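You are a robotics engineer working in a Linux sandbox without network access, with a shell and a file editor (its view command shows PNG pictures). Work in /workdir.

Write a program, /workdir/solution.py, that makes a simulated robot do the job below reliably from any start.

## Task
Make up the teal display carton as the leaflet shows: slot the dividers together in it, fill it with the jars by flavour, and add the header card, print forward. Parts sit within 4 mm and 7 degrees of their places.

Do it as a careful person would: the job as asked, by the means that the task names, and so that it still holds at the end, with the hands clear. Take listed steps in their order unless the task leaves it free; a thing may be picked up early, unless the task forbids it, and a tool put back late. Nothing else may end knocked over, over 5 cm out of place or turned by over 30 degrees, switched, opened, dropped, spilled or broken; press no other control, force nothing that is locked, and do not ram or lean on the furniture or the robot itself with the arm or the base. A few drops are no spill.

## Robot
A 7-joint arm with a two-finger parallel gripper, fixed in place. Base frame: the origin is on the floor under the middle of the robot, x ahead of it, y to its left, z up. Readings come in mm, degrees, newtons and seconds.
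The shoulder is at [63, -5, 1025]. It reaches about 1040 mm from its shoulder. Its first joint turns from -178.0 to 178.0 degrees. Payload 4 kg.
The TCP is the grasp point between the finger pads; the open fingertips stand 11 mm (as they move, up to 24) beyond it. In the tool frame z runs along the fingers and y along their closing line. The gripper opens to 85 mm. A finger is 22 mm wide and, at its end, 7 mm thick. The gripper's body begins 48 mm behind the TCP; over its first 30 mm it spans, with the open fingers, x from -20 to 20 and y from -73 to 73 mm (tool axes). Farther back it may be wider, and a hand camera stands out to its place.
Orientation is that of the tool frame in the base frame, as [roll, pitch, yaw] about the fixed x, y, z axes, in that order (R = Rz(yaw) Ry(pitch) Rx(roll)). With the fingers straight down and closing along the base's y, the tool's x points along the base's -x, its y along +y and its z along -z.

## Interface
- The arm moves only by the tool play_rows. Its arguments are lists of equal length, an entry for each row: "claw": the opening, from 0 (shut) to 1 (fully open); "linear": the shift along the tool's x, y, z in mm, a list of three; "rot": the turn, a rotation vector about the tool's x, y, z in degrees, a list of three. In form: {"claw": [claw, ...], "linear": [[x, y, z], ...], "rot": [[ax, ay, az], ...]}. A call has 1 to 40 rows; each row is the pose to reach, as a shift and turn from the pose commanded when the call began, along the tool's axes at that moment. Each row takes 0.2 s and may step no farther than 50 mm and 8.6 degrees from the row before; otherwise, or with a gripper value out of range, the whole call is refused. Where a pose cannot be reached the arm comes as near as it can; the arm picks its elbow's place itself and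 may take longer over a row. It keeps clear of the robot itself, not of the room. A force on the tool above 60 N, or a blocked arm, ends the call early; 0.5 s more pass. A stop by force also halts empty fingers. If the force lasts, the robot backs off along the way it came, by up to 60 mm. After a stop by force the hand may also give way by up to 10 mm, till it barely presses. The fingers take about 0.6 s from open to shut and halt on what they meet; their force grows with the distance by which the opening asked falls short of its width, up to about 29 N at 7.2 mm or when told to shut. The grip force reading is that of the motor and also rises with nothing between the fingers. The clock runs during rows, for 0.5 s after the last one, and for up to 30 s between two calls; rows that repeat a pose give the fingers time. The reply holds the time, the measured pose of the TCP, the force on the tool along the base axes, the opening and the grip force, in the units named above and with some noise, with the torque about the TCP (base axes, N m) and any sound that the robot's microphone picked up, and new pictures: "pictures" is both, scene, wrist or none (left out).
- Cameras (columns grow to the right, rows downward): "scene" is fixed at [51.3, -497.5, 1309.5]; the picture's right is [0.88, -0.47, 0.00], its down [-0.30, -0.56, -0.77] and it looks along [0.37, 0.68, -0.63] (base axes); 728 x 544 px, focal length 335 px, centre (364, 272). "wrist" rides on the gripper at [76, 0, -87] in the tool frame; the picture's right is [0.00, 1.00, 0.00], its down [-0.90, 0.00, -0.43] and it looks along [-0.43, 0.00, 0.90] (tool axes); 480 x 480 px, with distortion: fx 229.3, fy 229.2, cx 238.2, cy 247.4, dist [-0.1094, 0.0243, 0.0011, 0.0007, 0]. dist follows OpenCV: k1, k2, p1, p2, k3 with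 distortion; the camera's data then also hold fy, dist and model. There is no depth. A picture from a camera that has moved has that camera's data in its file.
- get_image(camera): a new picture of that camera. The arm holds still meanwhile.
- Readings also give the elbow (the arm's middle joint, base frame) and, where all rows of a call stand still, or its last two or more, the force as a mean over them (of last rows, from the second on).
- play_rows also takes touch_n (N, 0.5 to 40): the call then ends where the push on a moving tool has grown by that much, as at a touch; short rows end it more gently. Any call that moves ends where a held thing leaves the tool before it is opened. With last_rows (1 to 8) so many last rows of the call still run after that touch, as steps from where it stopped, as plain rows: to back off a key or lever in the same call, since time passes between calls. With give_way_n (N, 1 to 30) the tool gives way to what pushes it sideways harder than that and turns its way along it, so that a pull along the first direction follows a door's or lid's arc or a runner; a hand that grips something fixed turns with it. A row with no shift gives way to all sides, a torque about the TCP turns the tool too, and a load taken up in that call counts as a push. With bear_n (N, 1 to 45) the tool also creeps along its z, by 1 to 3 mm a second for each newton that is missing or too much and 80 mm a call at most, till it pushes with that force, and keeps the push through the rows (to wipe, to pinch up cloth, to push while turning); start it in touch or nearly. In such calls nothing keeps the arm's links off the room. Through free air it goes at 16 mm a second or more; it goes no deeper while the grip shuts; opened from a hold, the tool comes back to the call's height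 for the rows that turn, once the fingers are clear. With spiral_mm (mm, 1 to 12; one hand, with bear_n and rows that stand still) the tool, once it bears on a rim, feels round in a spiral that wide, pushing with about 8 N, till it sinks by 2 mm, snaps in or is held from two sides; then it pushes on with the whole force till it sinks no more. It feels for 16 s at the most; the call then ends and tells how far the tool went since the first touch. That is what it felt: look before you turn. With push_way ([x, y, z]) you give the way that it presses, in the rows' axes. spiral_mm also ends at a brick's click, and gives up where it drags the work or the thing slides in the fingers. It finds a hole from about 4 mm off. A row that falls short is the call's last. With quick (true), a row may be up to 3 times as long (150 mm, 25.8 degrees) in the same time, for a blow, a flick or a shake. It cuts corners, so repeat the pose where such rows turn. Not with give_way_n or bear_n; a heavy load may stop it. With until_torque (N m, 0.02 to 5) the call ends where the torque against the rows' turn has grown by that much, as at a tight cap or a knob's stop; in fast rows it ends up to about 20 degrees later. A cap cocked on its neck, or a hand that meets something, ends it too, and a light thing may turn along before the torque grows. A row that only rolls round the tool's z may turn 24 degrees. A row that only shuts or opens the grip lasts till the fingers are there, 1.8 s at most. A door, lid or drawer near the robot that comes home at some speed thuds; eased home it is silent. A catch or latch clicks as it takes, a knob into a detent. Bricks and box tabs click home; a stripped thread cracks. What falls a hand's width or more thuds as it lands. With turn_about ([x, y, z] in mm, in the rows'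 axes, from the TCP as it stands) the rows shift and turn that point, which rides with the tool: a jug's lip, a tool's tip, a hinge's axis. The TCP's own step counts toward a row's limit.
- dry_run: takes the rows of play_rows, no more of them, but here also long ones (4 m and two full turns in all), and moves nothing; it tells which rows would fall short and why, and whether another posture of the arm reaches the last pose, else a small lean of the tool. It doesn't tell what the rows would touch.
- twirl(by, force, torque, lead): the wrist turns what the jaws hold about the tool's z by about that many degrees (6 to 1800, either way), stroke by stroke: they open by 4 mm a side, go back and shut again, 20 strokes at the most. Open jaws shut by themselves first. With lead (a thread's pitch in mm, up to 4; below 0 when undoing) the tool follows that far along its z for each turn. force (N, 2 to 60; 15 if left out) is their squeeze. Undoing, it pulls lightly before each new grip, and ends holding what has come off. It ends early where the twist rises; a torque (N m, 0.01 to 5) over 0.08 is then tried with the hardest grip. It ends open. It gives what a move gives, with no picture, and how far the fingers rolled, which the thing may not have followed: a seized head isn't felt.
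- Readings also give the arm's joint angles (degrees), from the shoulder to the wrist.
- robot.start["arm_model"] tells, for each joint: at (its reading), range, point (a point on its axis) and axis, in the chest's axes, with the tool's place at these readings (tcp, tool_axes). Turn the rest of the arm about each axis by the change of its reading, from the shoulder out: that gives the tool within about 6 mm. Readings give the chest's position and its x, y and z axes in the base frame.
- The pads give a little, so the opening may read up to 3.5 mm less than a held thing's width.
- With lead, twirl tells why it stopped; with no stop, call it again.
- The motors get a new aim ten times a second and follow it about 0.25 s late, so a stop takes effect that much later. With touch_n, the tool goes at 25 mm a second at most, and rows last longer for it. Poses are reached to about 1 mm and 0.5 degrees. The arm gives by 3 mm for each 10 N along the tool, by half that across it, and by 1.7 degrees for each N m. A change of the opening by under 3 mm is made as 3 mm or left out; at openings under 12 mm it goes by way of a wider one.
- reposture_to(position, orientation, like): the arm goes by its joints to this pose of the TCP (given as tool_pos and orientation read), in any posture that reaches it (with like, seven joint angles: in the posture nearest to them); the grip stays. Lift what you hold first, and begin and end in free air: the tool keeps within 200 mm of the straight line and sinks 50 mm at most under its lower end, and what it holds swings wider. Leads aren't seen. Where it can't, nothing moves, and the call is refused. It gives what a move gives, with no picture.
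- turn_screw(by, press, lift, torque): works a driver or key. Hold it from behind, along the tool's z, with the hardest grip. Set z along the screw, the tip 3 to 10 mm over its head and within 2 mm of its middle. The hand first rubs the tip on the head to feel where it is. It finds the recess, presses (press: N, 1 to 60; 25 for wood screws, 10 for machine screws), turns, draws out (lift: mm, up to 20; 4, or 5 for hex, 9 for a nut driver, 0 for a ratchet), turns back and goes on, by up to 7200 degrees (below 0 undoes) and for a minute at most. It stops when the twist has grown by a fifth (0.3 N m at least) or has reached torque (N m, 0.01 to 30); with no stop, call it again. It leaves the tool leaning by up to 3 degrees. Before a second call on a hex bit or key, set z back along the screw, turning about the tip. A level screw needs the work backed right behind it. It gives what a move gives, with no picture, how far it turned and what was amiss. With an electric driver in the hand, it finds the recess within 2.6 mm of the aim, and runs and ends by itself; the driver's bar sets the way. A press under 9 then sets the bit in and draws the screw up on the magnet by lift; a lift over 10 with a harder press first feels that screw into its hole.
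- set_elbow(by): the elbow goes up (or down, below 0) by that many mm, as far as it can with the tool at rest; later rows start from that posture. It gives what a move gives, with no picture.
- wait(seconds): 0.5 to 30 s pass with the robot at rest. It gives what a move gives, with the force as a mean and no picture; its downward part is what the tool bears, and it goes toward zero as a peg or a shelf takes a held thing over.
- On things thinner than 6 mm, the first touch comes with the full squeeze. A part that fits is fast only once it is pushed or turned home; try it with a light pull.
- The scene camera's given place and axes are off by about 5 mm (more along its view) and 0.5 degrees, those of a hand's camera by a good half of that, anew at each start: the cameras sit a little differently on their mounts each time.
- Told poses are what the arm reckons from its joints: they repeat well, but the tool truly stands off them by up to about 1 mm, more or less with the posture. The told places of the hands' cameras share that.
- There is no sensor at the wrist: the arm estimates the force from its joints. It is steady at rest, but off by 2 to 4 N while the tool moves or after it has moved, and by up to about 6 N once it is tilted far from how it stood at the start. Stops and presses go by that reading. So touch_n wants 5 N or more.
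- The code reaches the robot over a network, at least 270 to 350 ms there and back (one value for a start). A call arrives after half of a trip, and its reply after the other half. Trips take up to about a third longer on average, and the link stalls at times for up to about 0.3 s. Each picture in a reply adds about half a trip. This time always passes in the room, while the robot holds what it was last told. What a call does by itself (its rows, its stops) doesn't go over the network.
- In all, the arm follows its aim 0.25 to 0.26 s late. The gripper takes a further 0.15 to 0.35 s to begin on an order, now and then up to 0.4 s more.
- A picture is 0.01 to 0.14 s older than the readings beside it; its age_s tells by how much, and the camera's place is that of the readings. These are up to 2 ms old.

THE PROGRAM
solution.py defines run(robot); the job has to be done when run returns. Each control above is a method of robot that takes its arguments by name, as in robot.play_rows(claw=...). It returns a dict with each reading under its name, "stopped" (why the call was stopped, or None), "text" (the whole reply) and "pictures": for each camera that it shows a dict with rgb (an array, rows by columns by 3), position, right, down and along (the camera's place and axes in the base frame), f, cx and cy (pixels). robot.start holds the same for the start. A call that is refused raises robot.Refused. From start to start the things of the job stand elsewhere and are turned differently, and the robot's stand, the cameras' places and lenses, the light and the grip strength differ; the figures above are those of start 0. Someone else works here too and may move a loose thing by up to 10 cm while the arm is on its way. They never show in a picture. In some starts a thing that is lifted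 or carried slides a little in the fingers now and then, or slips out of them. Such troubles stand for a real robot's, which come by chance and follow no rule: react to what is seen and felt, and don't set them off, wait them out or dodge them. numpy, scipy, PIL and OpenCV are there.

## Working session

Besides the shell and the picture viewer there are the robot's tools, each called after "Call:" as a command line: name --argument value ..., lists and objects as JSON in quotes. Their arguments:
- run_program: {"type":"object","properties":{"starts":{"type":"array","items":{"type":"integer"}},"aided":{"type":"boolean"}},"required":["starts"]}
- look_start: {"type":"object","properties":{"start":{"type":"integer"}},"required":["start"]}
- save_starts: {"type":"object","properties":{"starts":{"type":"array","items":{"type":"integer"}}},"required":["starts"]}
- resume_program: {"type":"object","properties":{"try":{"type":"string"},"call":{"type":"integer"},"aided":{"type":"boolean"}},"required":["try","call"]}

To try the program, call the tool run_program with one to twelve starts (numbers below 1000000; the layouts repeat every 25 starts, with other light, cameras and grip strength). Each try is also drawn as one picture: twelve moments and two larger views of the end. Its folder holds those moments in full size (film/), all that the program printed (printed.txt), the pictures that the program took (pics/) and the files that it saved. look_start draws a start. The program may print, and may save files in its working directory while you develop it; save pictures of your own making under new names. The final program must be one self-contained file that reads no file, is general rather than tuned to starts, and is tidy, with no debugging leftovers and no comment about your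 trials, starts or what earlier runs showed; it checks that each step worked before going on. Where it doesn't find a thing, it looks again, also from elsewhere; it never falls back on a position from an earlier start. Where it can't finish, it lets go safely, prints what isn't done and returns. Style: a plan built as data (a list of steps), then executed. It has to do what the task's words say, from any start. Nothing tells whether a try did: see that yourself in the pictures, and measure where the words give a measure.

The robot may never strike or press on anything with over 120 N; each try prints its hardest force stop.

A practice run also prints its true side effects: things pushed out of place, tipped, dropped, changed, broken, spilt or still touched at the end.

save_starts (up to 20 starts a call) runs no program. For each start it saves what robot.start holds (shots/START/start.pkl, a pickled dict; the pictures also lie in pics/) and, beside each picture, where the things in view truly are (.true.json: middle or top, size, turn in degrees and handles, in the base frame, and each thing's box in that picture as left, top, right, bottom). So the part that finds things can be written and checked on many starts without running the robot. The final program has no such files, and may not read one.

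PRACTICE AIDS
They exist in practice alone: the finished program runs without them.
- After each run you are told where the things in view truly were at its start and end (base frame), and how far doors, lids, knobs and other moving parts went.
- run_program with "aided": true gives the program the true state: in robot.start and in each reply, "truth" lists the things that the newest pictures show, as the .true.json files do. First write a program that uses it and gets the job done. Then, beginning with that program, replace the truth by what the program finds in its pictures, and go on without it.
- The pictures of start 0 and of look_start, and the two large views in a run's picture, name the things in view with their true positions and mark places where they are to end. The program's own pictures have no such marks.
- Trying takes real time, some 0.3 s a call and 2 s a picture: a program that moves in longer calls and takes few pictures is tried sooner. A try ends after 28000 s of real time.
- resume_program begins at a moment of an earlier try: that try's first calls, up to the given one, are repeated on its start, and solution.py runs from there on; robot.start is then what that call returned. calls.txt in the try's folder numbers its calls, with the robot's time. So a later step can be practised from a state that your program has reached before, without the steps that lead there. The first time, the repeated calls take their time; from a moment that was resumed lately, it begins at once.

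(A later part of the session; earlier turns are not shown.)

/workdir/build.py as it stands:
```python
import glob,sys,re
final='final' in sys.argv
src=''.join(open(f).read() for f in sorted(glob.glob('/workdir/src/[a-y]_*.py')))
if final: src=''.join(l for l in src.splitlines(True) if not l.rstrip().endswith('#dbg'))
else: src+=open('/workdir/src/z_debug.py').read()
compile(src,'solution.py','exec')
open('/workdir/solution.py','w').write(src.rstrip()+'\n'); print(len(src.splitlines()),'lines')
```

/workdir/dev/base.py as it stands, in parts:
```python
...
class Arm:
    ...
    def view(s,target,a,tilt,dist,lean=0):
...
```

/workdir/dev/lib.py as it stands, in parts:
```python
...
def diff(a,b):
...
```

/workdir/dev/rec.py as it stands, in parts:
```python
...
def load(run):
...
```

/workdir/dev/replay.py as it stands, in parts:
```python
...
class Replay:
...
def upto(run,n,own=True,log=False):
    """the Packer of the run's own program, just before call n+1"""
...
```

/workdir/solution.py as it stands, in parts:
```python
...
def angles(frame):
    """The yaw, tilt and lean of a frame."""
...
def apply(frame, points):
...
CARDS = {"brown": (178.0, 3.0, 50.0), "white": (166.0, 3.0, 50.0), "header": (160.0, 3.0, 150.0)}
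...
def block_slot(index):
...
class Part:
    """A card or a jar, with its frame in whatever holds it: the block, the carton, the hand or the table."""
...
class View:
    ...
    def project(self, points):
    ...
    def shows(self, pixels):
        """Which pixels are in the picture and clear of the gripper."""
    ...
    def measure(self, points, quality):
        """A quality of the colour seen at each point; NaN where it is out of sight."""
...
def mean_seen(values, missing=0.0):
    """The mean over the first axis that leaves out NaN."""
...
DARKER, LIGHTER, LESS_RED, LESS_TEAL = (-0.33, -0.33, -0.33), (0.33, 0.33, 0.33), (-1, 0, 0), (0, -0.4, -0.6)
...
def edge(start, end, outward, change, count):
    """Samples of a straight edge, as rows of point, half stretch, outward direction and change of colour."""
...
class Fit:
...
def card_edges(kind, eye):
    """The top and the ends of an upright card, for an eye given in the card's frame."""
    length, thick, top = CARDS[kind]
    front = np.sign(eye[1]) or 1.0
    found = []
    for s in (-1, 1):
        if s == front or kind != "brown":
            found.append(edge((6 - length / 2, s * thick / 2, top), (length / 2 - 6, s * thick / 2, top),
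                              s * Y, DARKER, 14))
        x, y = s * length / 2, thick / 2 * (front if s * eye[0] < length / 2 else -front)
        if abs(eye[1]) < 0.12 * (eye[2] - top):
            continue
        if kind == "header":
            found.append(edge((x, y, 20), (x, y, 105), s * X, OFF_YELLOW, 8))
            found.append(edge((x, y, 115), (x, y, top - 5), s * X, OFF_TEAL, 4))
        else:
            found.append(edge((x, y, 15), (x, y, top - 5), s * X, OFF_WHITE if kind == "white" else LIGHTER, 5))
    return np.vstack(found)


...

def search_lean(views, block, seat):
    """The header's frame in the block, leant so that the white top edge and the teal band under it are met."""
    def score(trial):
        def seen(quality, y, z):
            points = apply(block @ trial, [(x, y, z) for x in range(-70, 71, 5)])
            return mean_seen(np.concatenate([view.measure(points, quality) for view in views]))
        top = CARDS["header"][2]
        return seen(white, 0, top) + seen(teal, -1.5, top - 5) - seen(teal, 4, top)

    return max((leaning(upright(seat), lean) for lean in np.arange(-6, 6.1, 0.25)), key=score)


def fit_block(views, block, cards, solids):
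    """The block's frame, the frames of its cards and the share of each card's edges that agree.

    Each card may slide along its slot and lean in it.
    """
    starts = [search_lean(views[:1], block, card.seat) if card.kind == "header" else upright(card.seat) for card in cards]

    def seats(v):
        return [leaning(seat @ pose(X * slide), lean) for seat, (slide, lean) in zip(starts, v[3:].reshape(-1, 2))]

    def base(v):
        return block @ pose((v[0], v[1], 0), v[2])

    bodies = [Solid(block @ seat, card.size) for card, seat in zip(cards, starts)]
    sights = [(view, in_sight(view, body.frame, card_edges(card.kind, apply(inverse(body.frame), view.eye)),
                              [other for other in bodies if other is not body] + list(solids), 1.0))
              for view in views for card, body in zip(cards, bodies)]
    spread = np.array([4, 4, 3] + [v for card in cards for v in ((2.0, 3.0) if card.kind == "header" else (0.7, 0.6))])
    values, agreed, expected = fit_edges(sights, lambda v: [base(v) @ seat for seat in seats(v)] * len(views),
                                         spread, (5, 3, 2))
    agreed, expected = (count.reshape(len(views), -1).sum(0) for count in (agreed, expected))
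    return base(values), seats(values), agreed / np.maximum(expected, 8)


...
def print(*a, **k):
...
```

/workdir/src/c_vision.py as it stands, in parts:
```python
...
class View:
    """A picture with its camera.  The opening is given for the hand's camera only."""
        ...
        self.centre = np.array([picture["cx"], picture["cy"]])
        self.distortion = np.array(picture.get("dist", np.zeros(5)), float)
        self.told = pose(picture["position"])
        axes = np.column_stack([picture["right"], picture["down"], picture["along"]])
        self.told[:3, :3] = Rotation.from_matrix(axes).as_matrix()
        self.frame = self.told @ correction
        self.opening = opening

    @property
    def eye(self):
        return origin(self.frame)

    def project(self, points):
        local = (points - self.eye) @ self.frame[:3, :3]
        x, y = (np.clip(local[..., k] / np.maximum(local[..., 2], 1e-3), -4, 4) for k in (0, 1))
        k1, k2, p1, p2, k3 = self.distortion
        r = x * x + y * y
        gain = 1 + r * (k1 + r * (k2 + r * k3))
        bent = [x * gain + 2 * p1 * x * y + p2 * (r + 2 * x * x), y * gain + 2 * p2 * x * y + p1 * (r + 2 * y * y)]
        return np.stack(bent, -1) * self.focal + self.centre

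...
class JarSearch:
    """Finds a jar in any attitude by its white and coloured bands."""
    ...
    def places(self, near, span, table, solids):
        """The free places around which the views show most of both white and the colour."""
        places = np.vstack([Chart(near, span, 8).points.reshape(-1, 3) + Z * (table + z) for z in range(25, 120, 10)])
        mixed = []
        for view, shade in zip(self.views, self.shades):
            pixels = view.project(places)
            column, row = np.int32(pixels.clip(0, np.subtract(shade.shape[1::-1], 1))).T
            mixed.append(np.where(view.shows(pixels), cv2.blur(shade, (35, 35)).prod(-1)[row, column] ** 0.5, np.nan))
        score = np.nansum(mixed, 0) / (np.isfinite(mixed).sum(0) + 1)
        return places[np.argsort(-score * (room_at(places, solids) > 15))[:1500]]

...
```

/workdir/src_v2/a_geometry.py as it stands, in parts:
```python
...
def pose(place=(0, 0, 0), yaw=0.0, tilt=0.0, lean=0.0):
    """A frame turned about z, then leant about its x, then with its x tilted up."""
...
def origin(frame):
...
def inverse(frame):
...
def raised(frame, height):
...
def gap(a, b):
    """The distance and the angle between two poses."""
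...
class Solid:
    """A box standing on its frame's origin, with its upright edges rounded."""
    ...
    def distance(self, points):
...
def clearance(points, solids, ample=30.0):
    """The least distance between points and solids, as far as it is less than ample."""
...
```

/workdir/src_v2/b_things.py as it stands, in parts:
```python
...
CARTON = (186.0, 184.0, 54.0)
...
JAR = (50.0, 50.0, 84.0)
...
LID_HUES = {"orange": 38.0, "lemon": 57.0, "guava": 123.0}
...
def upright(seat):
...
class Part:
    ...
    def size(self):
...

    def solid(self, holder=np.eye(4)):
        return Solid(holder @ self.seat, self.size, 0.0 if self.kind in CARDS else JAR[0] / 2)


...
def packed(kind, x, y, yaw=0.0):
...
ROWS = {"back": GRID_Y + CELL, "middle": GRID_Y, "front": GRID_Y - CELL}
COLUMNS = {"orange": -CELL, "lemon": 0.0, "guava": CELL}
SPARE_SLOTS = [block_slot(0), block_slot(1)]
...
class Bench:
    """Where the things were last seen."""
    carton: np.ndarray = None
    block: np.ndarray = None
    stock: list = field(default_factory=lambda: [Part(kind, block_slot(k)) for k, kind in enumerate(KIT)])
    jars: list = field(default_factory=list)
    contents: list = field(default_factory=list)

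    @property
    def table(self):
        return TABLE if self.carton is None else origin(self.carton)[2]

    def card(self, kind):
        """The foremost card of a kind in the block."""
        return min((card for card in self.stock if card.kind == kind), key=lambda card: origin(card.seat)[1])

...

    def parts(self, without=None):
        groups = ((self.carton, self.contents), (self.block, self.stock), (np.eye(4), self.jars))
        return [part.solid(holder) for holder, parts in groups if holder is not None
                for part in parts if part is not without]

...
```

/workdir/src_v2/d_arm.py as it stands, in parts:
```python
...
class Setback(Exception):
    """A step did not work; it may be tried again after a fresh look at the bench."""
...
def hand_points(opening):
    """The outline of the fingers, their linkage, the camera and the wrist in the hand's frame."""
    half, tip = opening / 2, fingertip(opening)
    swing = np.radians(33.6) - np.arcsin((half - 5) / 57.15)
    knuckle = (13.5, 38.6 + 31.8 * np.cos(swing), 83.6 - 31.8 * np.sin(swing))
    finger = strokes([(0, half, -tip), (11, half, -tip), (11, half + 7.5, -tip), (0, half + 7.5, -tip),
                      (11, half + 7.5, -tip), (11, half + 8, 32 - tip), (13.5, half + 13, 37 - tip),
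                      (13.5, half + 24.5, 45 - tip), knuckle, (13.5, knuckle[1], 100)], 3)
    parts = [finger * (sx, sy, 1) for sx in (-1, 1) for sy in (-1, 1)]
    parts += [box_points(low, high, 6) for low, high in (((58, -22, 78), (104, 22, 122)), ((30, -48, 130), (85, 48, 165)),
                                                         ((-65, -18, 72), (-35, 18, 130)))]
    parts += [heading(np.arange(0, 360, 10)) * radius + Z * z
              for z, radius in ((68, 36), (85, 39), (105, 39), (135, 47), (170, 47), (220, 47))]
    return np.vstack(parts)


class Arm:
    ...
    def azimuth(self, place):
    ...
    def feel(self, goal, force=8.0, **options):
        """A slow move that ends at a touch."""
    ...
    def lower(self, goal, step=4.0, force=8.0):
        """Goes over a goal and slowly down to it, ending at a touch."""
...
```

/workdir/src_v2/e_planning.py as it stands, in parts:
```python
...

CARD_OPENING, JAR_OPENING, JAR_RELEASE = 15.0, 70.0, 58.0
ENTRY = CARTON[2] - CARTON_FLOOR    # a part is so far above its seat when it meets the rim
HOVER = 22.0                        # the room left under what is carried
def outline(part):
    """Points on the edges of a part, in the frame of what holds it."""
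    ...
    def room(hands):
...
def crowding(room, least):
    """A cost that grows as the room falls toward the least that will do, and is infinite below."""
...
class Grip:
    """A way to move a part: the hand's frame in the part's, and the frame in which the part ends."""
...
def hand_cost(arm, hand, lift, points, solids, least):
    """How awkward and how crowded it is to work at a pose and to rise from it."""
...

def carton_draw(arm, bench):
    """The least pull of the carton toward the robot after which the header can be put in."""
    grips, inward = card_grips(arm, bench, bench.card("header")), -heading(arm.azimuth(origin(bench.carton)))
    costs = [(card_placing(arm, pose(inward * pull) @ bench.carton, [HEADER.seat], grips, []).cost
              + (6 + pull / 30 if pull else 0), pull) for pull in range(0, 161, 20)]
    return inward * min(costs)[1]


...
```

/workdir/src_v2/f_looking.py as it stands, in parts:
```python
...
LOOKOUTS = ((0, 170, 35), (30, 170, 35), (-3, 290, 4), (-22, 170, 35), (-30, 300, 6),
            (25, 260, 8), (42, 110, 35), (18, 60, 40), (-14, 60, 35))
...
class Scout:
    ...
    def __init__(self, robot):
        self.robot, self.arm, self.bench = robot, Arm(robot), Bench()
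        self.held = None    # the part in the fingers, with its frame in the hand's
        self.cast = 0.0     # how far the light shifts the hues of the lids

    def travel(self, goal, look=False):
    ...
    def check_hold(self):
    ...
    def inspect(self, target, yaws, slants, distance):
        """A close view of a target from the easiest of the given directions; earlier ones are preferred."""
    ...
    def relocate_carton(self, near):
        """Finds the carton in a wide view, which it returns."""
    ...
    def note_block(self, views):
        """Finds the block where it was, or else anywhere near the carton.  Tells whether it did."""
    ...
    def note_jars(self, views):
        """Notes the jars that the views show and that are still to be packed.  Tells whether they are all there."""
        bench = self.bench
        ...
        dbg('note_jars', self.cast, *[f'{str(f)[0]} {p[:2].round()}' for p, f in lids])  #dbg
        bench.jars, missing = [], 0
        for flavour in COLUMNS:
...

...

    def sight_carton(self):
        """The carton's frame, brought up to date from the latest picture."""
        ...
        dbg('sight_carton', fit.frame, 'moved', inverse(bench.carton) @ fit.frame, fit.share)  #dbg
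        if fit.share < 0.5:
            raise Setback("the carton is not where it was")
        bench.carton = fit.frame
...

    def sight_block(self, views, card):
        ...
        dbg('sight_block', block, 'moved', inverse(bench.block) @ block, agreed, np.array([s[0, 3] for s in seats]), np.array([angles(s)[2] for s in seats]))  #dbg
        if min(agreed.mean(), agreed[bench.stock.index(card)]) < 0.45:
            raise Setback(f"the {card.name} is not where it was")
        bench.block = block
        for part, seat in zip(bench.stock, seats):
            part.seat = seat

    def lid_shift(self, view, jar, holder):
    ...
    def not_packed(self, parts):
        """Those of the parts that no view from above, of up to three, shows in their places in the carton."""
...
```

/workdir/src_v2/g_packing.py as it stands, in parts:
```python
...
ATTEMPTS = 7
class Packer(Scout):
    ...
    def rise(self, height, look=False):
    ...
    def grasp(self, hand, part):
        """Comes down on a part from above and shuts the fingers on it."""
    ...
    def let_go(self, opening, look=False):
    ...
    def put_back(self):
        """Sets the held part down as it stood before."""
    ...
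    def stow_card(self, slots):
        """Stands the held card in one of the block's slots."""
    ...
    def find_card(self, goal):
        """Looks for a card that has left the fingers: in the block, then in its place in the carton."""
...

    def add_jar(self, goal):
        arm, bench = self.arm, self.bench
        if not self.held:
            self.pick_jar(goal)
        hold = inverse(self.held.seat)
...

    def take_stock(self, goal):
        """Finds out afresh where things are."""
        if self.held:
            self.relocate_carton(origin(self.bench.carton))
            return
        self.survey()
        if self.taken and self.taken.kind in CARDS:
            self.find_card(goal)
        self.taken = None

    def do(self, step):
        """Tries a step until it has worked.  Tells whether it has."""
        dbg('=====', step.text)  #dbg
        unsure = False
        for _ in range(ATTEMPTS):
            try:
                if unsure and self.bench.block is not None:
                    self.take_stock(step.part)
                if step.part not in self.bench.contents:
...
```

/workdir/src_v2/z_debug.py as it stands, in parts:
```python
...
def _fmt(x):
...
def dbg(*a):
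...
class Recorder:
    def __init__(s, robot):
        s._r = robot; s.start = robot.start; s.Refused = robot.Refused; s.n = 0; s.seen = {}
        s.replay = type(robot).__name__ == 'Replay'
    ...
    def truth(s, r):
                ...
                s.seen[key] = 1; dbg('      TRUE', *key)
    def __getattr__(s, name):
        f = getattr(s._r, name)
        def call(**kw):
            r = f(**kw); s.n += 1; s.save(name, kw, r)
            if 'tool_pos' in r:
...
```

```bash
cd /workdir && cat > dev/ed.py <<'E'
def sub(f,a,b,n=1):
    import glob
    f=glob.glob(f'/workdir/src/{f}_*.py')[0]
    s=open(f).read(); assert s.count(a)>=1,(f,a)
    if n==1: assert s.count(a)==1,(f,a,s.count(a))
    open(f,'w').write(s.replace(a,b))
def between(f,a,b,new):
    import glob
    f=glob.glob(f'/workdir/src/{f}_*.py')[0]
    s=open(f).read(); i=s.index(a); j=s.index(b,i+1) if b else len(s)
    open(f,'w').write(s[:i]+new+s[j:])
E
cd dev && python3 - <<'E'
from ed import *
sub('c','cv2.blur(shade, (35, 35)).prod(-1)[row, column] ** 0.5','cv2.blur(shade, (35, 35)).prod(-1)[row, column].clip(0) ** 0.5')
# brown edges, lean
sub('c','''        if s == front or kind != "brown":
            found.append(edge((6 - length / 2, s * thick / 2, top), (length / 2 - 6, s * thick / 2, top),
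                              s * Y, DARKER, 14))
''','''        found.append(edge((6 - length / 2, s * thick / 2, top), (length / 2 - 6, s * thick / 2, top), s * Y, DARKER, 14))
''')
sub('c','''        top = CARDS["header"][2]
        return seen(white, 0, top) + seen(teal, -1.5, top - 5) - seen(teal, 4, top)

''','''        return seen(white, 0, top) + seen(teal, -1.5, top - 5) - seen(teal, 4, top)

    top = CARDS["header"][2]
    if not view.shows(view.project(apply(block @ seat, Z * top))):
        return seat
''')
sub('c','def search_lean(views, block, seat):','def search_lean(view, block, seat):')
sub('c','return mean_seen(np.concatenate([view.measure(points, quality) for view in views]))','return mean_seen(view.measure(points, quality))')
sub('c','search_lean(views[:1], block','search_lean(views[0], block')
E
cat > u3.py <<'E'
# all recorded sight_block calls: old vs new brown shares and poses
from replay import *
import types,io,contextlib
def harvest(run,method,stop=10**9):
    d='/workdir/runs/'+run
    m=types.ModuleType('sol'); sys.modules['sol']=m
    exec(compile(open(d+'/solution.py').read(),'sol','exec'),m.__dict__)
    out=[]; old=m.fit_block
    def fb(views,block,cards,solids):
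        r=old(views,block,cards,solids)
        out.append((views,block.copy(),[Part(c.kind,c.seat.copy()) for c in cards],solids,r)); return r
    m.fit_block=fb
    try:
        with contextlib.redirect_stdout(io.StringIO()): m.run(Replay(run,stop))
    except Done: pass
    return out
for run in sys.argv[1:]:
    for views,block,cards,solids,r in harvest(run,'',46)[:6]:
        n=fit_block(views,block,cards,solids)
        ghost=[]
        if len(cards)<5 and len(views)==1:
            for k in range(5-len(cards)): ghost.append(fit_block(views,block,cards+[Part('brown',block_slot(k))],solids)[2][-1])
        print(run[-7:],len(views),r[2],'->',n[2],diff(r[0],n[0]),'lean',angles(r[1][-1])[2].round(1),angles(n[1][-1])[2].round(1),'ghost',np.array(ghost))
E
(python3 u3.py 017_start21 017_start23 017_start16 017_start6 > a.txt & python3 u3.py 017_start24 017_start20 017_start8 017_start18 > b.txt; wait); cat a.txt b.txt
```

```text
start21 3 [0.63 0.78 0.88 0.77 0.48] -> [0.5  0.74 0.89 0.78 0.48] [-0.08 -0.02  0.   -0.08] lean 1.6 1.6 ghost []
start21 1 [0.17 0.62 0.95 0.84 0.43] -> [0.45 0.68 0.95 0.84 0.53] [-0.12  0.09  0.   -0.03] lean -5.0 1.3 ghost []
start21 3 [0.67 0.67 0.9  0.72 0.52] -> [0.54 0.73 0.92 0.72 0.52] [-0.02 -0.03  0.   -0.06] lean 1.6 1.6 ghost []
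start21 3 [0.62 0.76 0.9  0.72 0.52] -> [0.49 0.75 0.92 0.73 0.52] [-0.04 -0.02  0.   -0.07] lean 1.5 1.5 ghost []
start21 1 [0.12 0.54 0.92 0.89 0.43] -> [0.42 0.66 0.92 0.89 0.6 ] [-0.22  0.12  0.   -0.07] lean -5.0 1.0 ghost []
start21 3 [0.69 0.71 0.89 0.78 0.51] -> [0.55 0.69 0.89 0.78 0.51] [-0.01 -0.05  0.   -0.04] lean 1.6 1.5 ghost []
start23 3 [0.77 0.81 0.95 1.   0.84] -> [0.73 0.74 0.95 1.   0.86] [-0.1   0.27  0.    0.1 ] lean 1.2 1.4 ghost []
start23 1 [0.71 0.75 1.   1.   0.86] -> [0.74 0.76 1.   1.   1.  ] [-0.01  0.08  0.    0.02] lean -1.9 0.2 ghost []
start23 2 [0.77 0.83 1.   1.   0.93] -> [0.76 0.84 1.   1.   1.  ] [0.   0.06 0.   0.04] lean -1.3 0.2 ghost []
start23 1 [0.71 1.   1.   0.94] -> [0.76 1.   1.   1.  ] [0.01 0.06 0.   0.02] lean -0.2 0.5 ghost [0.]
start23 2 [0.77 1.   1.   0.95] -> [0.74 1.   1.   1.  ] [0.01 0.07 0.   0.04] lean -0.1 0.6 ghost []
start23 1 [1.   1.   0.24] -> [1. 1. 1.] [ 0.19  0.05  0.   -0.03] lean 6.4 1.0 ghost [0.   0.05]
start16 3 [0.83 0.67 0.82 0.97 0.86] -> [0.61 0.68 0.82 0.97 0.86] [ 0.04  0.04  0.   -0.02] lean 1.5 1.5 ghost []
start16 1 [0.54 0.75 1.   1.   0.79] -> [0.66 0.74 1.   1.   0.93] [-0.07  0.08  0.   -0.02] lean -3.6 -0.8 ghost []
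start16 2 [0.65 0.81 1.   1.   0.73] -> [0.63 0.81 1.   1.   0.87] [-0.03  0.05  0.    0.  ] lean -3.8 -2.0 ghost []
start16 1 [0.54 1.   1.   0.45] -> [0.66 1.   1.   0.74] [ 0.09  0.01  0.   -0.01] lean 6.6 0.4 ghost [0.03]
start16 2 [0.65 1.   0.98 0.7 ] -> [0.67 1.   0.98 0.37] [-0.05 -0.01  0.    0.02] lean 1.1 6.6 ghost []
start16 1 [0.95 0.97 0.78] -> [0.92 0.97 0.78] [-0. -0.  0. -0.] lean 2.3 2.3 ghost [0.   0.03]
_start6 3 [0.99 1.   0.83 0.84 0.81] -> [0.79 0.78 0.86 0.83 0.81] [-0.02  0.12  0.    0.04] lean 1.4 1.4 ghost []
_start6 1 [0.92 0.92 1.   1.   0.81] -> [0.92 0.92 1.   1.   1.  ] [ 0.01  0.09  0.   -0.  ] lean -1.6 0.8 ghost []
_start6 2 [0.93 0.95 0.98 1.   0.88] -> [0.92 0.93 0.98 1.   1.  ] [0.01 0.06 0.   0.01] lean -0.5 0.8 ghost []
_start6 1 [0.92 1.   1.   1.  ] -> [0.84 1.   1.   1.  ] [ 0.01  0.05  0.   -0.  ] lean 1.5 1.7 ghost [0.25]
_start6 2 [0.87 0.9  0.9  1.  ] -> [0.8 0.9 0.9 1. ] [ 0.01  0.06  0.   -0.  ] lean 1.7 1.9 ghost []
_start6 1 [1.   1.   0.17] -> [1. 1. 1.] [ 0.11  0.02  0.   -0.02] lean 5.5 2.2 ghost [0.05 0.32]
start24 3 [0.75 0.65 0.82 0.86 0.17] -> [0.56 0.64 0.82 0.84 0.58] [-0.26  0.19  0.   -0.15] lean -3.3 1.5 ghost []
start24 1 [0.29 0.62 1.   0.89 0.4 ] -> [0.55 0.68 1.   0.89 0.4 ] [ 0.01  0.06  0.   -0.07] lean -4.5 0.8 ghost []
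start24 3 [0.77 0.61 0.8  0.81 0.16] -> [0.54 0.65 0.79 0.82 0.59] [-0.29  0.18  0.   -0.2 ] lean -4.4 1.6 ghost []
start24 3 [0.79 0.61 0.82 0.82 0.16] -> [0.55 0.63 0.79 0.82 0.58] [-0.26  0.17  0.   -0.19] lean -4.3 1.6 ghost []
start24 1 [0.29 0.62 0.92 0.92 0.07] -> [0.47 0.68 0.97 0.92 0.33] [-0.19  0.05  0.   -0.01] lean -5.0 1.1 ghost []
start24 3 [0.79 0.61 0.75 0.74 0.12] -> [0.57 0.64 0.74 0.74 0.61] [-0.44  0.32  0.   -0.35] lean -7.2 1.5 ghost []
start20 3 [0.82 0.87 0.67 0.59 0.48] -> [0.62 0.59 0.62 0.59 0.48] [-0.28  0.32  0.    0.04] lean 1.0 1.1 ghost []
start20 1 [0.75 0.75 1.   0.87 1.  ] -> [0.84 0.74 1.   0.95 1.  ] [-0.06  0.1   0.    0.04] lean 1.6 0.8 ghost []
start20 2 [0.7  0.78 0.97 0.82 0.67] -> [0.82 0.79 0.95 0.77 0.89] [-0.08  0.16  0.    0.03] lean -2.4 1.4 ghost []
start20 1 [0.71 0.97 1.   0.88] -> [0.76 0.89 1.   0.88] [-0.19  0.08  0.    0.01] lean 2.6 2.6 ghost [0.]
start20 2 [0.7  0.91 0.98 0.77] -> [0.76 0.91 0.97 0.77] [-0.02  0.09  0.    0.03] lean 2.7 2.8 ghost []
start20 1 [0.76 0.87 0.88] -> [0.76 0.87 0.88] [-0.  0.  0. -0.] lean 3.2 3.2 ghost [0. 0.]
_start8 3 [0.64 0.73 1.   0.99 0.83] -> [0.69 0.72 1.   0.99 0.83] [-0.07  0.1   0.    0.03] lean 1.5 1.5 ghost []
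_start8 1 [0.71 0.88 1.   1.   0.71] -> [0.74 0.82 1.   1.   0.93] [-0.    0.07  0.    0.  ] lean -2.5 -0.0 ghost []
_start8 2 [0.73 0.86 1.   1.   0.73] -> [0.8  0.83 1.   1.   0.93] [0.01 0.04 0.   0.05] lean -2.2 -0.8 ghost []
_start8 1 [0.75 1.   1.   0.89] -> [0.76 1.   1.   0.89] [0.01 0.03 0.   0.02] lean 0.2 0.7 ghost [0.]
_start8 2 [0.77 1.   1.   0.86] -> [0.8  1.   1.   0.86] [0.02 0.03 0.   0.02] lean 0.5 1.4 ghost []
_start8 1 [1.  1.  0.3] -> [1.   1.   0.83] [-0.08 -0.01  0.    0.01] lean 6.3 2.3 ghost [0.   0.08]
start18 3 [0.93 0.86 0.63 0.67 0.77] -> [0.68 0.71 0.87 0.75 0.76] [-0.18  0.26  0.    0.07] lean 1.1 1.2 ghost []
start18 1 [0.83 0.71 1.   1.   0.8 ] -> [0.79 0.71 1.   1.   0.87] [-0.09  0.13  0.   -0.01] lean -2.5 0.0 ghost []
start18 2 [0.74 0.81 0.92 0.97 0.81] -> [0.77 0.78 0.92 0.97 0.88] [-0.04  0.09  0.    0.01] lean -2.1 -0.1 ghost []
start18 1 [0.67 1.   1.   0.89] -> [0.71 1.   1.   0.89] [-0.    0.03  0.    0.01] lean 0.6 0.6 ghost [0.]
start18 2 [0.65 0.92 0.98 0.96] -> [0.71 0.92 0.97 0.96] [-0.06  0.06  0.   -0.04] lean 1.1 1.2 ghost []
```

```bash
cd /workdir/dev && python3 - <<'E'
from ed import *
sub('c','if not view.shows(view.project(apply(block @ seat, Z * top))):','if not view.shows(view.project(apply(block @ upright(seat), [(0, -16, top), (0, 16, top)]))).all():')
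sub('f','''        if min(agreed.mean(), agreed[bench.stock.index(card)]) < 0.45:''','''        if agreed.mean() < 0.45 or agreed[bench.stock.index(card)] < 0.3:''')
sub('f','''        for part, seat in zip(bench.stock, seats):
            part.seat = seat
''','''        for part, seat, share in zip(bench.stock, seats, agreed):
            if share > 0.45:
                part.seat = seat
''')
sub('f','''        if fit.share < 0.5:
            raise Setback("the carton is not where it was")''','''        if fit.share < (0.35 if fit is stayed else 0.5):
            raise Setback("the carton is not where it was")''')
# bench
sub('b','''    jars: list = field(default_factory=list)
    contents: list = field(default_factory=list)
''','''    jars: list = field(default_factory=list)        # standing on the table
    strays: list = field(default_factory=list)      # jars that have come to rest in any other way
    spots: list = field(default_factory=list)       # where the jars stood at first
    contents: list = field(default_factory=list)
''')
sub('b','(np.eye(4), self.jars))','(np.eye(4), self.jars + self.strays))')
sub('b','''    def parts(self, without=None):''','''    def on_carton(self, jar):
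        return Solid(self.carton, (*CARTON[:2], 300)).distance(jar.middle) < JAR[0] / 3

    def parts(self, without=None):''')
sub('b','''    def solid(self, holder''','''    @property
    def middle(self):
        return apply(self.seat, Z * self.size[2] / 2)

    def solid(self, holder''')
between('f','        bench.jars, missing = [], 0','    def sight_carton','''        bench.jars, bench.strays = [], []
        for place, flavour in lids:
            if flavour in bench.missing():
                jar = Part(flavour, pose(place - Z * JAR[2]))
                (bench.strays if bench.on_carton(jar) else bench.jars).append(jar)

    def note_strays(self, views):
        """Searches the views for the missing jars in any attitude."""
        bench = self.bench
        for flavour in bench.missing():
            fit = JarSearch(views, LID_HUES[flavour] + self.cast).best(origin(bench.carton), 520, bench.table, bench.solids())
            dbg('note_strays', flavour, fit.share, fit.frame @ pose(Z * 42))  #dbg
            if fit.share > (0.37 if len(views) < len(LOOKOUTS) else 0.25):
                bench.strays.append(Part(flavour, fit.frame))

    def survey(self):
        """Looks over the bench, from one place after another, until all the things are found."""
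        bench = self.bench
        self.arm.claw = 0.0
        views, block_seen = [self.relocate_carton(origin(bench.carton))], not bench.stock
        for lookout in LOOKOUTS[1:]:
            views.append(self.lookout(origin(bench.carton), *lookout))
            if len(views) >= 3:
                block_seen = block_seen or self.note_block(views)
                self.note_jars(views)
                if len(views) >= 5:
                    self.note_strays(views)
                if block_seen and not bench.missing():
                    bench.spots = bench.spots or [jar.seat for jar in bench.jars]
                    return
        raise Setback("some jars are not in sight" if block_seen else "the cards are not in sight")

    def sight_stray(self, jar):
        """Brings a stray jar's frame up to date from two close views."""
        arm, bench = self.arm, self.bench
        arm.claw = 0.0
        views = [self.inspect(jar.middle, arm.azimuth(jar.middle) + side * np.array([70, 45, 20]), (20, 8), 240) for side in (1, -1)]
        fit = JarSearch(views, LID_HUES[jar.kind] + self.cast).best(jar.middle, 40, bench.table, bench.solids(jar))
        dbg('sight_stray', fit.share, fit.frame @ pose(Z * 42))  #dbg
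        if fit.share < 0.35:
            raise Setback(f"the fallen {jar.name} is not where it was")
        jar.seat = fit.frame

''')
sub('f','''"""Notes the jars that the views show and that are still to be packed.  Tells whether they are all there."""''','''"""Notes the upright jars that the views show and that are still to be packed."""''')
sub('b','''    def on_carton(self''','''    def missing(self):
        """The flavours of the jars that are not accounted for."""
        kinds = [part.kind for part in self.contents + self.jars + self.strays]
        return [flavour for flavour in COLUMNS for _ in range(len(ROWS) - kinds.count(flavour))]

    def on_carton(self''')
# planning
sub('e','''def carton_draw(''','''def rescue_grip(arm, bench, jar, least):
    """The best way to take up a stray jar and stand it on a free spot, or else to lay it there for another grip."""
    table = Solid(raised(bench.carton, -50), (3000, 3000, 50))
    solids, points = bench.solids(jar), hand_points(JAR_RELEASE + 4)
    spots = sorted(bench.spots, key=lambda spot: -room_at(origin(spot) + Z * 20, solids))[:3]
    grips = []
    for height, yaw, tilt in itertools.product((26, 42, 58, 72), range(0, 360, 12), range(-150, 151, 15)):
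        grip = pose(Z * height, yaw, tilt) @ pose(Z * 8)
        hand = jar.seat @ grip
        if hand[2, 2] > 0.6 and abs(hand[2, 1]) < 0.22 and clearance(apply(hand, points), [table, jar.solid()]) > 4:
            cost = hand_cost(arm, hand, JAR[2], points, solids, least) + 3 * abs(hand[2, 1]) + abs(height - 45) / 15
            grips.append(Grip(cost + 4 * (1 - hand[2, 2]), grip, pose(yaw=-yaw)))
    best = Grip(np.inf)
    for grip in sorted(grips):
        side = -np.sign(angles(grip.seat @ grip.hand)[1])
        lying = pose(Z * JAR[0] / 2, tilt=90 * side) @ pose(-Z * JAR[2] / 2)
        for (effort, attitude), spot, yaw in itertools.product(((0, pose()), (14, lying)), spots, range(0, 360, 20)):
            seat = spot @ pose(yaw=yaw) @ attitude @ grip.seat
            hand = seat @ grip.hand
            cost = grip.cost + effort + 4 * (1 - hand[2, 2])
            if cost < best.cost and hand[2, 2] > 0.2 and clearance(apply(hand, points), [table]) > 12:
                cost += hand_cost(arm, hand, JAR[2] + HOVER, points, solids, 4)
                best = min(best, Grip(cost + crowding(clearance(outline(Part(jar.kind, seat)), solids), 4), grip.hand, seat))
    return best


def carton_draw(''')
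sub('g','''    def add_jar(self, goal):
        arm, bench = self.arm, self.bench
        if not self.held:
''','''    def set_down(self, seat, opening):
        """Sets the held jar down on the table."""
        hand = seat @ inverse(self.held.seat)
        self.travel(raised(hand, JAR[2] + HOVER))
        self.arm.lower(raised(hand, -5), force=6)
        self.check_hold()
        self.let_go(opening)

    def right_jar(self, jar, rooms):
        """Stands a stray jar on a free spot, if that leaves the hand one of the given amounts of room."""
        arm, bench = self.arm, self.bench
        self.sight_stray(jar)
        grip = next((grip for room in rooms if (grip := rescue_grip(arm, bench, jar, room)).hand is not None), None)
        dbg('rescue', *([grip.cost, grip.hand, jar.seat @ grip.hand, grip.seat, grip.seat @ grip.hand] if grip else []))  #dbg
        if grip is None:
            return
        arm.claw = JAR_RELEASE + 4
        self.travel(raised(jar.seat @ grip.hand, JAR[2]))
        self.grasp(jar.seat @ grip.hand, jar)
        self.held, self.taken = Part(jar.kind, inverse(grip.hand)), Part(jar.kind, grip.seat)
        bench.strays.remove(jar)
        arm.feel(raised(arm.aim, JAR[0] / 2), force=15)
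        self.put_back()

    def right_jars(self, goal):
        """Rights the stray jars.  One that is hemmed in, and neither needed yet nor in the way, may wait for more room."""
        bench = self.bench
        for jar in list(bench.strays):
            urgent = bench.on_carton(jar) or (jar.kind == goal.kind and all(other.kind != goal.kind for other in bench.jars))
            self.right_jar(jar, (1, -4, -10) if urgent else (1,))
        if any(map(bench.on_carton, bench.strays)):
            raise Setback("a jar lies on the carton where it cannot be gripped")

    def add_jar(self, goal):
        arm, bench = self.arm, self.bench
        if not self.held:
            self.right_jars(goal)
''')
E
sed -n '/def put_back/,/# Cards/p' ../src/g_packing.py; python3 -V
```

```text
    def put_back(self):
        """Sets the held part down as it stood before."""
        arm, bench = self.arm, self.bench
        if self.held.kind in CARDS:
            self.stow_card(SPARE_SLOTS if self.held.kind == "header" else [upright(self.taken.seat)])
            return
        hand = self.taken.seat @ inverse(self.held.seat)
        self.travel(raised(hand, JAR[2] + HOVER))
        arm.lower(raised(hand, -2), force=6)
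        self.let_go(JAR_RELEASE)
        bench.jars.append(self.taken)
        self.taken = None

    # Cards.
Python 3.13.15
```

```bash
cd /workdir/dev && python3 - <<'E'
from ed import *
between('g','    def put_back','    # Cards.','''    def put_back(self):
        """Sets the held part down in the block or on the table."""
        arm, bench, part = self.arm, self.bench, self.taken
        if part.kind in CARDS:
            self.stow_card(SPARE_SLOTS if part.kind == "header" else [upright(part.seat)])
            return
        hand = part.seat @ inverse(self.held.seat)
        self.travel(raised(hand, JAR[2] + HOVER))
        arm.lower(raised(hand, -5), force=6)
        self.check_hold()
        self.let_go(JAR_OPENING)
        (bench.jars if part.seat[2, 2] > 0.99 else bench.strays).append(part)
        self.taken = None

''')
between('g','    def set_down','    def add_jar','''    def right_jar(self, jar, rooms):
        """Takes a stray jar to a free spot, if the hand finds one of the given amounts of room.  Tells whether it did."""
        arm, bench = self.arm, self.bench
        self.sight_stray(jar)
        grip = next((grip for room in rooms if (grip := rescue_grip(arm, bench, jar, room)).hand is not None), None)
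        dbg('rescue', *([grip.cost, grip.hand, jar.seat @ grip.hand, grip.seat, grip.seat @ grip.hand] if grip else []))  #dbg
        if grip is None:
            return False
        arm.claw = STRAY_OPENING
        self.travel(raised(jar.seat @ grip.hand, JAR[2]))
        self.grasp(jar.seat @ grip.hand, jar)
        self.held, self.taken = Part(jar.kind, inverse(grip.hand)), Part(jar.kind, grip.seat)
        bench.strays.remove(jar)
        self.put_back()
        return True

    def right_jars(self, goal):
        """Rights the stray jars.  One that is hemmed in, and neither needed yet nor in the way, may wait for more room."""
        bench, waiting = self.bench, []
        for _ in range(ATTEMPTS):
            for jar in [jar for jar in bench.strays if jar not in waiting]:
                needed = jar.kind == goal.kind and all(other.kind != goal.kind for other in bench.jars)
                if not self.right_jar(jar, (1, -4, -10) if needed or bench.on_carton(jar) else (1,)):
                    waiting.append(jar)
        if any(map(bench.on_carton, bench.strays)):
            raise Setback("a jar lies on the carton where it cannot be gripped")

''')
sub('e','hand_points(JAR_RELEASE + 4)','hand_points(STRAY_OPENING)')
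sub('e','CARD_OPENING, JAR_OPENING, JAR_RELEASE = 15.0, 70.0, 58.0','CARD_OPENING, JAR_OPENING, STRAY_OPENING, JAR_RELEASE = 15.0, 70.0, 62.0, 58.0')
sub('g','''        self.held = None
        self.rise(50, look)''','''        self.held = None
        self.rise(90 if look else 50, look)''')
between('g','    def take_stock','    def do(','''    def take_stock(self, goal):
        """Finds out afresh where things are.  A part may have fallen right into its place."""
        bench = self.bench
        if self.held and self.held.kind in CARDS:
            self.relocate_carton(origin(bench.carton))
            return
        if self.held:
            self.put_back()
        self.survey()
        if self.taken and self.taken.kind in CARDS:
            self.find_card(goal)
        self.taken = None
        for jar in list(bench.strays):
            if goal and gap(jar.seat, bench.carton @ goal.seat)[0] < 10 and not self.not_packed([goal]):
                bench.strays.remove(jar)
                bench.contents.append(goal)

''')
s=open('../src/z_debug.py').read()
s=s.replace('''            r = f(**kw); s.n += 1''','''            r = s.inject(kw) if name == 'play_rows' and not s.replay else f(**kw)
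            s.last = r if 'opening' in r else s.last; s.n += 1''').replace('''    def __getattr__''','''    def inject(s, kw):
        n = len(kw['claw']); op = s.last['opening']
        p = DROP['jar'] if 45 < op < 53 else DROP['card'] if 1 < op < 5 else 0
        if kw['claw'][0] == 0 and 'touch_n' not in kw and n > 10 and s.drops < DROP['most'] and s.rng.random() < p:
            k = int(s.rng.integers(*DROP['rows'](n))); m = min(n, k + 7); s.drops += 1
            dbg('INJECT', k, n)
            r = dict(s._r.play_rows(claw=[0] * k + [(op + 14) / 85] * (m - k), linear=kw['linear'][:m], rot=kw['rot'][:m], pictures='wrist'))
            r['stopped'] = 'the held thing left the tool'
            return r
        return s._r.play_rows(**kw)
    def __getattr__''').replace("s.n = 0; s.seen = {}","s.n = 0; s.seen = {}; s.last = robot.start; s.drops = 0; s.rng = np.random.default_rng(int(time.time() * 1000) + int(robot.start['tool_pos'][0] * 1000) % 9973)")
open('../src/z_debug.py','w').write(s)
s=open('../build.py').read()
s=s.replace("else: src+=open('/workdir/src/z_debug.py').read()","""else:
    src+=open('/workdir/src/z_debug.py').read()
    src+="DROP = dict(jar=0, card=0, most=6, rows=lambda n: (3, n - 4))\\n"+''.join(f'DROP.update({a})\\n' for a in sys.argv[1:])""")
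open('../build.py','w').write(s)
E
cat > u4.py <<'E'
from replay import *
for run,first,kind in (('017_start17',99,'lemon'),('017_start18',125,'orange')):
    p=upto(run,first+5); o=p.bench; R=rec.load(run)
    b=Bench(o.carton,o.block,o.stock,o.jars,[],[pose(q-Z*84) for _,q in truth(int(run[-2:]))[2]],o.contents)
    views=[View(rec.dec(r)['pictures']['wrist'],r['opening'],p.arm.correction) for n,k,r in R[first:] if r['pictures']][:5]
    f=JarSearch(views,LID_HUES[kind]+p.cast).best(origin(b.carton),500,b.table,b.solids())
    jar=Part(kind,f.frame); b.strays.append(jar)
    for room in (1,-4,-10):
        t=time.time(); g=rescue_grip(p.arm,b,jar,room)
        print(room,round(time.time()-t,1),g.cost,*([lib._fmt(x) for x in (g.hand,jar.seat@g.hand,g.seat,g.seat@g.hand)] if g.hand is not None else []))
E
python3 u4.py
```

```text
Could not put the lemon jar in the back row: the lemon jar has slipped out of the fingers
1 0.6 inf
-4 0.6 11.046669821874305 <7.7 -0.0 60.1|180.0 75.0 0.0> <625.3 127.9 774.4|-18.8 -15.1 0.0> <701.0 339.0 740.0|140.0 -0.0 0.0> <695.1 344.0 800.1|-40.0 75.0 0.0>
-10 0.6 8.169866577630463 <7.6 1.6 60.1|-168.0 75.0 0.0> <624.8 126.4 774.3|-18.8 -15.2 12.0> <701.0 339.0 740.0|128.0 -0.0 0.0> <695.1 344.0 800.1|-40.0 75.0 0.0>
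Could not slot in the front brown divider: the brown card did not go in
Could not put the guava jar in the back row: the guava jar has slipped out of the fingers
Could not put the orange jar in the middle row: the orange jar has slipped out of the fingers
1 1.0 3.3381856385114435 <3.9 -0.8 48.9|168.0 30.0 0.0> <566.6 -198.7 820.0|50.7 -38.1 -11.2> <721.0 159.0 740.0|-108.0 -0.0 0.0> <719.0 155.5 788.9|60.0 30.0 0.0>
-4 1.2 3.3381856385114435 <3.9 -0.8 48.9|168.0 30.0 0.0> <566.6 -198.7 820.0|50.7 -38.1 -11.2> <721.0 159.0 740.0|-108.0 -0.0 0.0> <719.0 155.5 788.9|60.0 30.0 0.0>
-10 1.1 3.3381856385114435 <3.9 -0.8 48.9|168.0 30.0 0.0> <566.6 -198.7 820.0|50.7 -38.1 -11.2> <721.0 159.0 740.0|-108.0 -0.0 0.0> <719.0 155.5 788.9|60.0 30.0 0.0>
```

```bash
cd /workdir/dev && python3 - <<'E'
import pickle,numpy as np
s=pickle.load(open('../shots/0/start.pkl','rb')); m=s['arm_model']
print(np.round(m['point']),m['tcp'],m['range'])
E
ls ../runs/017_start18/film/; python3 - <<'E'
import cv2,glob
f=sorted(glob.glob('/workdir/runs/017_start18/film/*'))
a=cv2.imread(f[0])[100:400,420:700]; b=cv2.imread(f[9])[150:450,300:580]
cv2.imwrite('/workdir/dev/m.png',cv2.resize(cv2.hconcat([a,b]),None,fx=2,fy=2,interpolation=cv2.INTER_CUBIC))
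E
```

```text
[[  60.    0. -128.]
 [  63.   -5.    0.]
 [ 160.   42.  181.]
 [ 250.   99.  362.]
 [ 399.  235.  310.]
 [ 477.  302.  282.]
 [ 477.  302.  115.]] [477.2, 302.1, -27.1] [[-175.0, 175.0], [-126.0, 126.0], [-175.0, 175.0], [2.0, 145.0], [-175.0, 175.0], [-117.0, 117.0], [-175.0, 175.0]]
00_0s.png
01_23s.png
02_48s.png
03_82s.png
04_114s.png
05_150s.png
06_179s.png
07_236s.png
08_302s.png
09_379s.png
10_447s.png
11_537s.pngTraceback (most recent call last):
  File "<stdin>", line 4, in <module>
cv2.error: OpenCV(4.12.0) /io/opencv/modules/core/src/matrix_operations.cpp:64: error: (-215:Assertion failed) src[i].dims <= 2 && src[i].rows == src[0].rows && src[i].type() == src[0].type() in function 'hconcat'
```

View /workdir/dev/m.png

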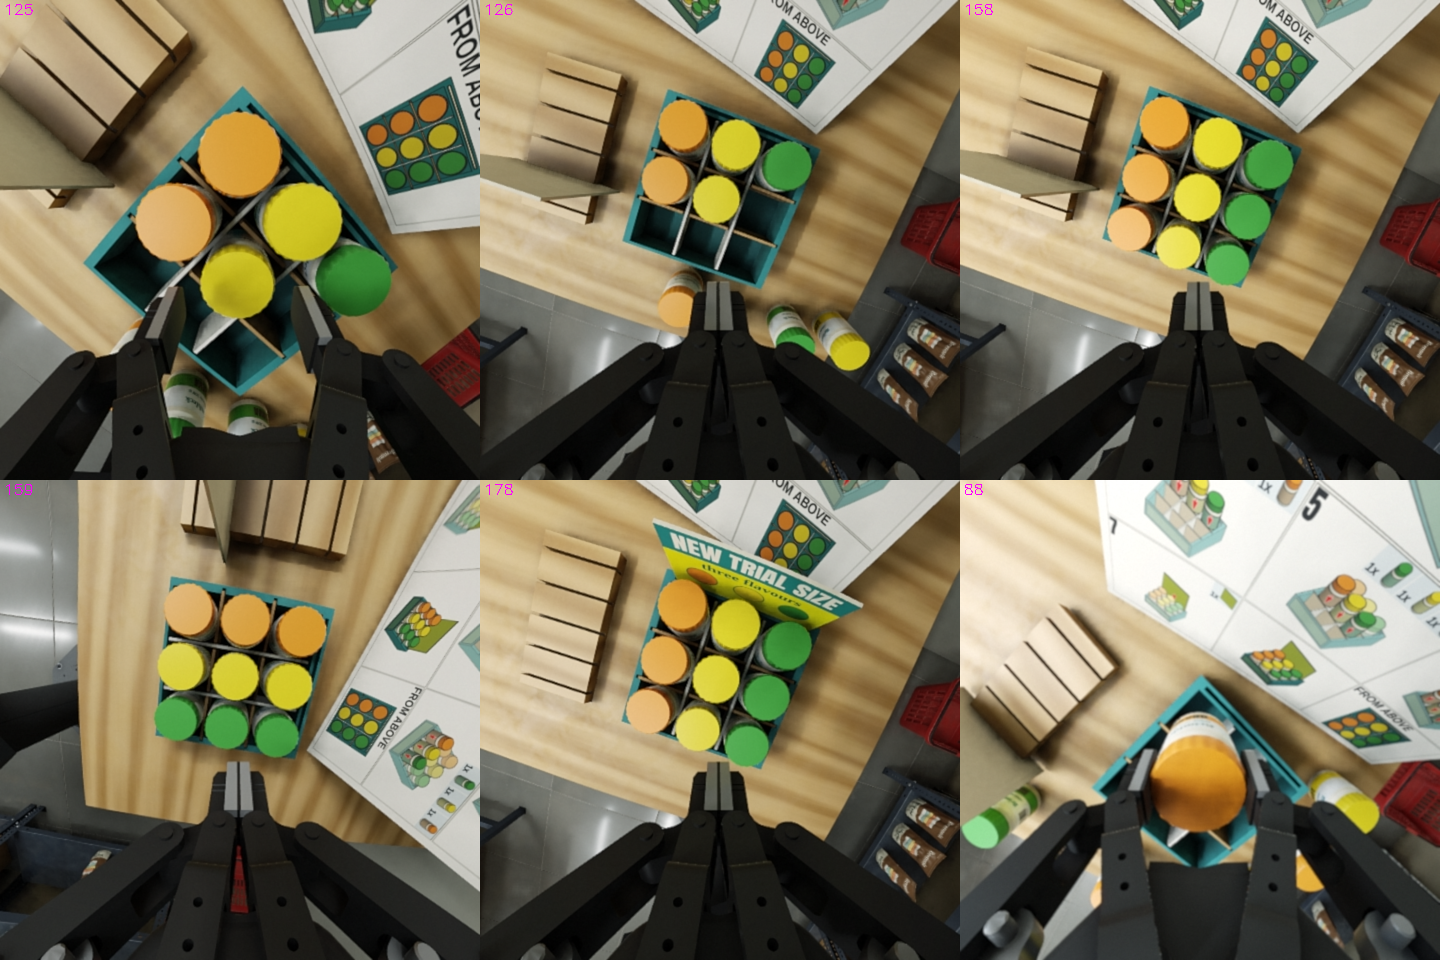

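```bash
cd /workdir/dev && python3 - <<'E'
from ed import *
sub('d','(170, 47), (220, 47))]','(170, 47), (220, 47), (265, 55), (310, 65))]')
E
cd .. && python3 build.py "jar=0.4"
```

```text
1807 lines
```

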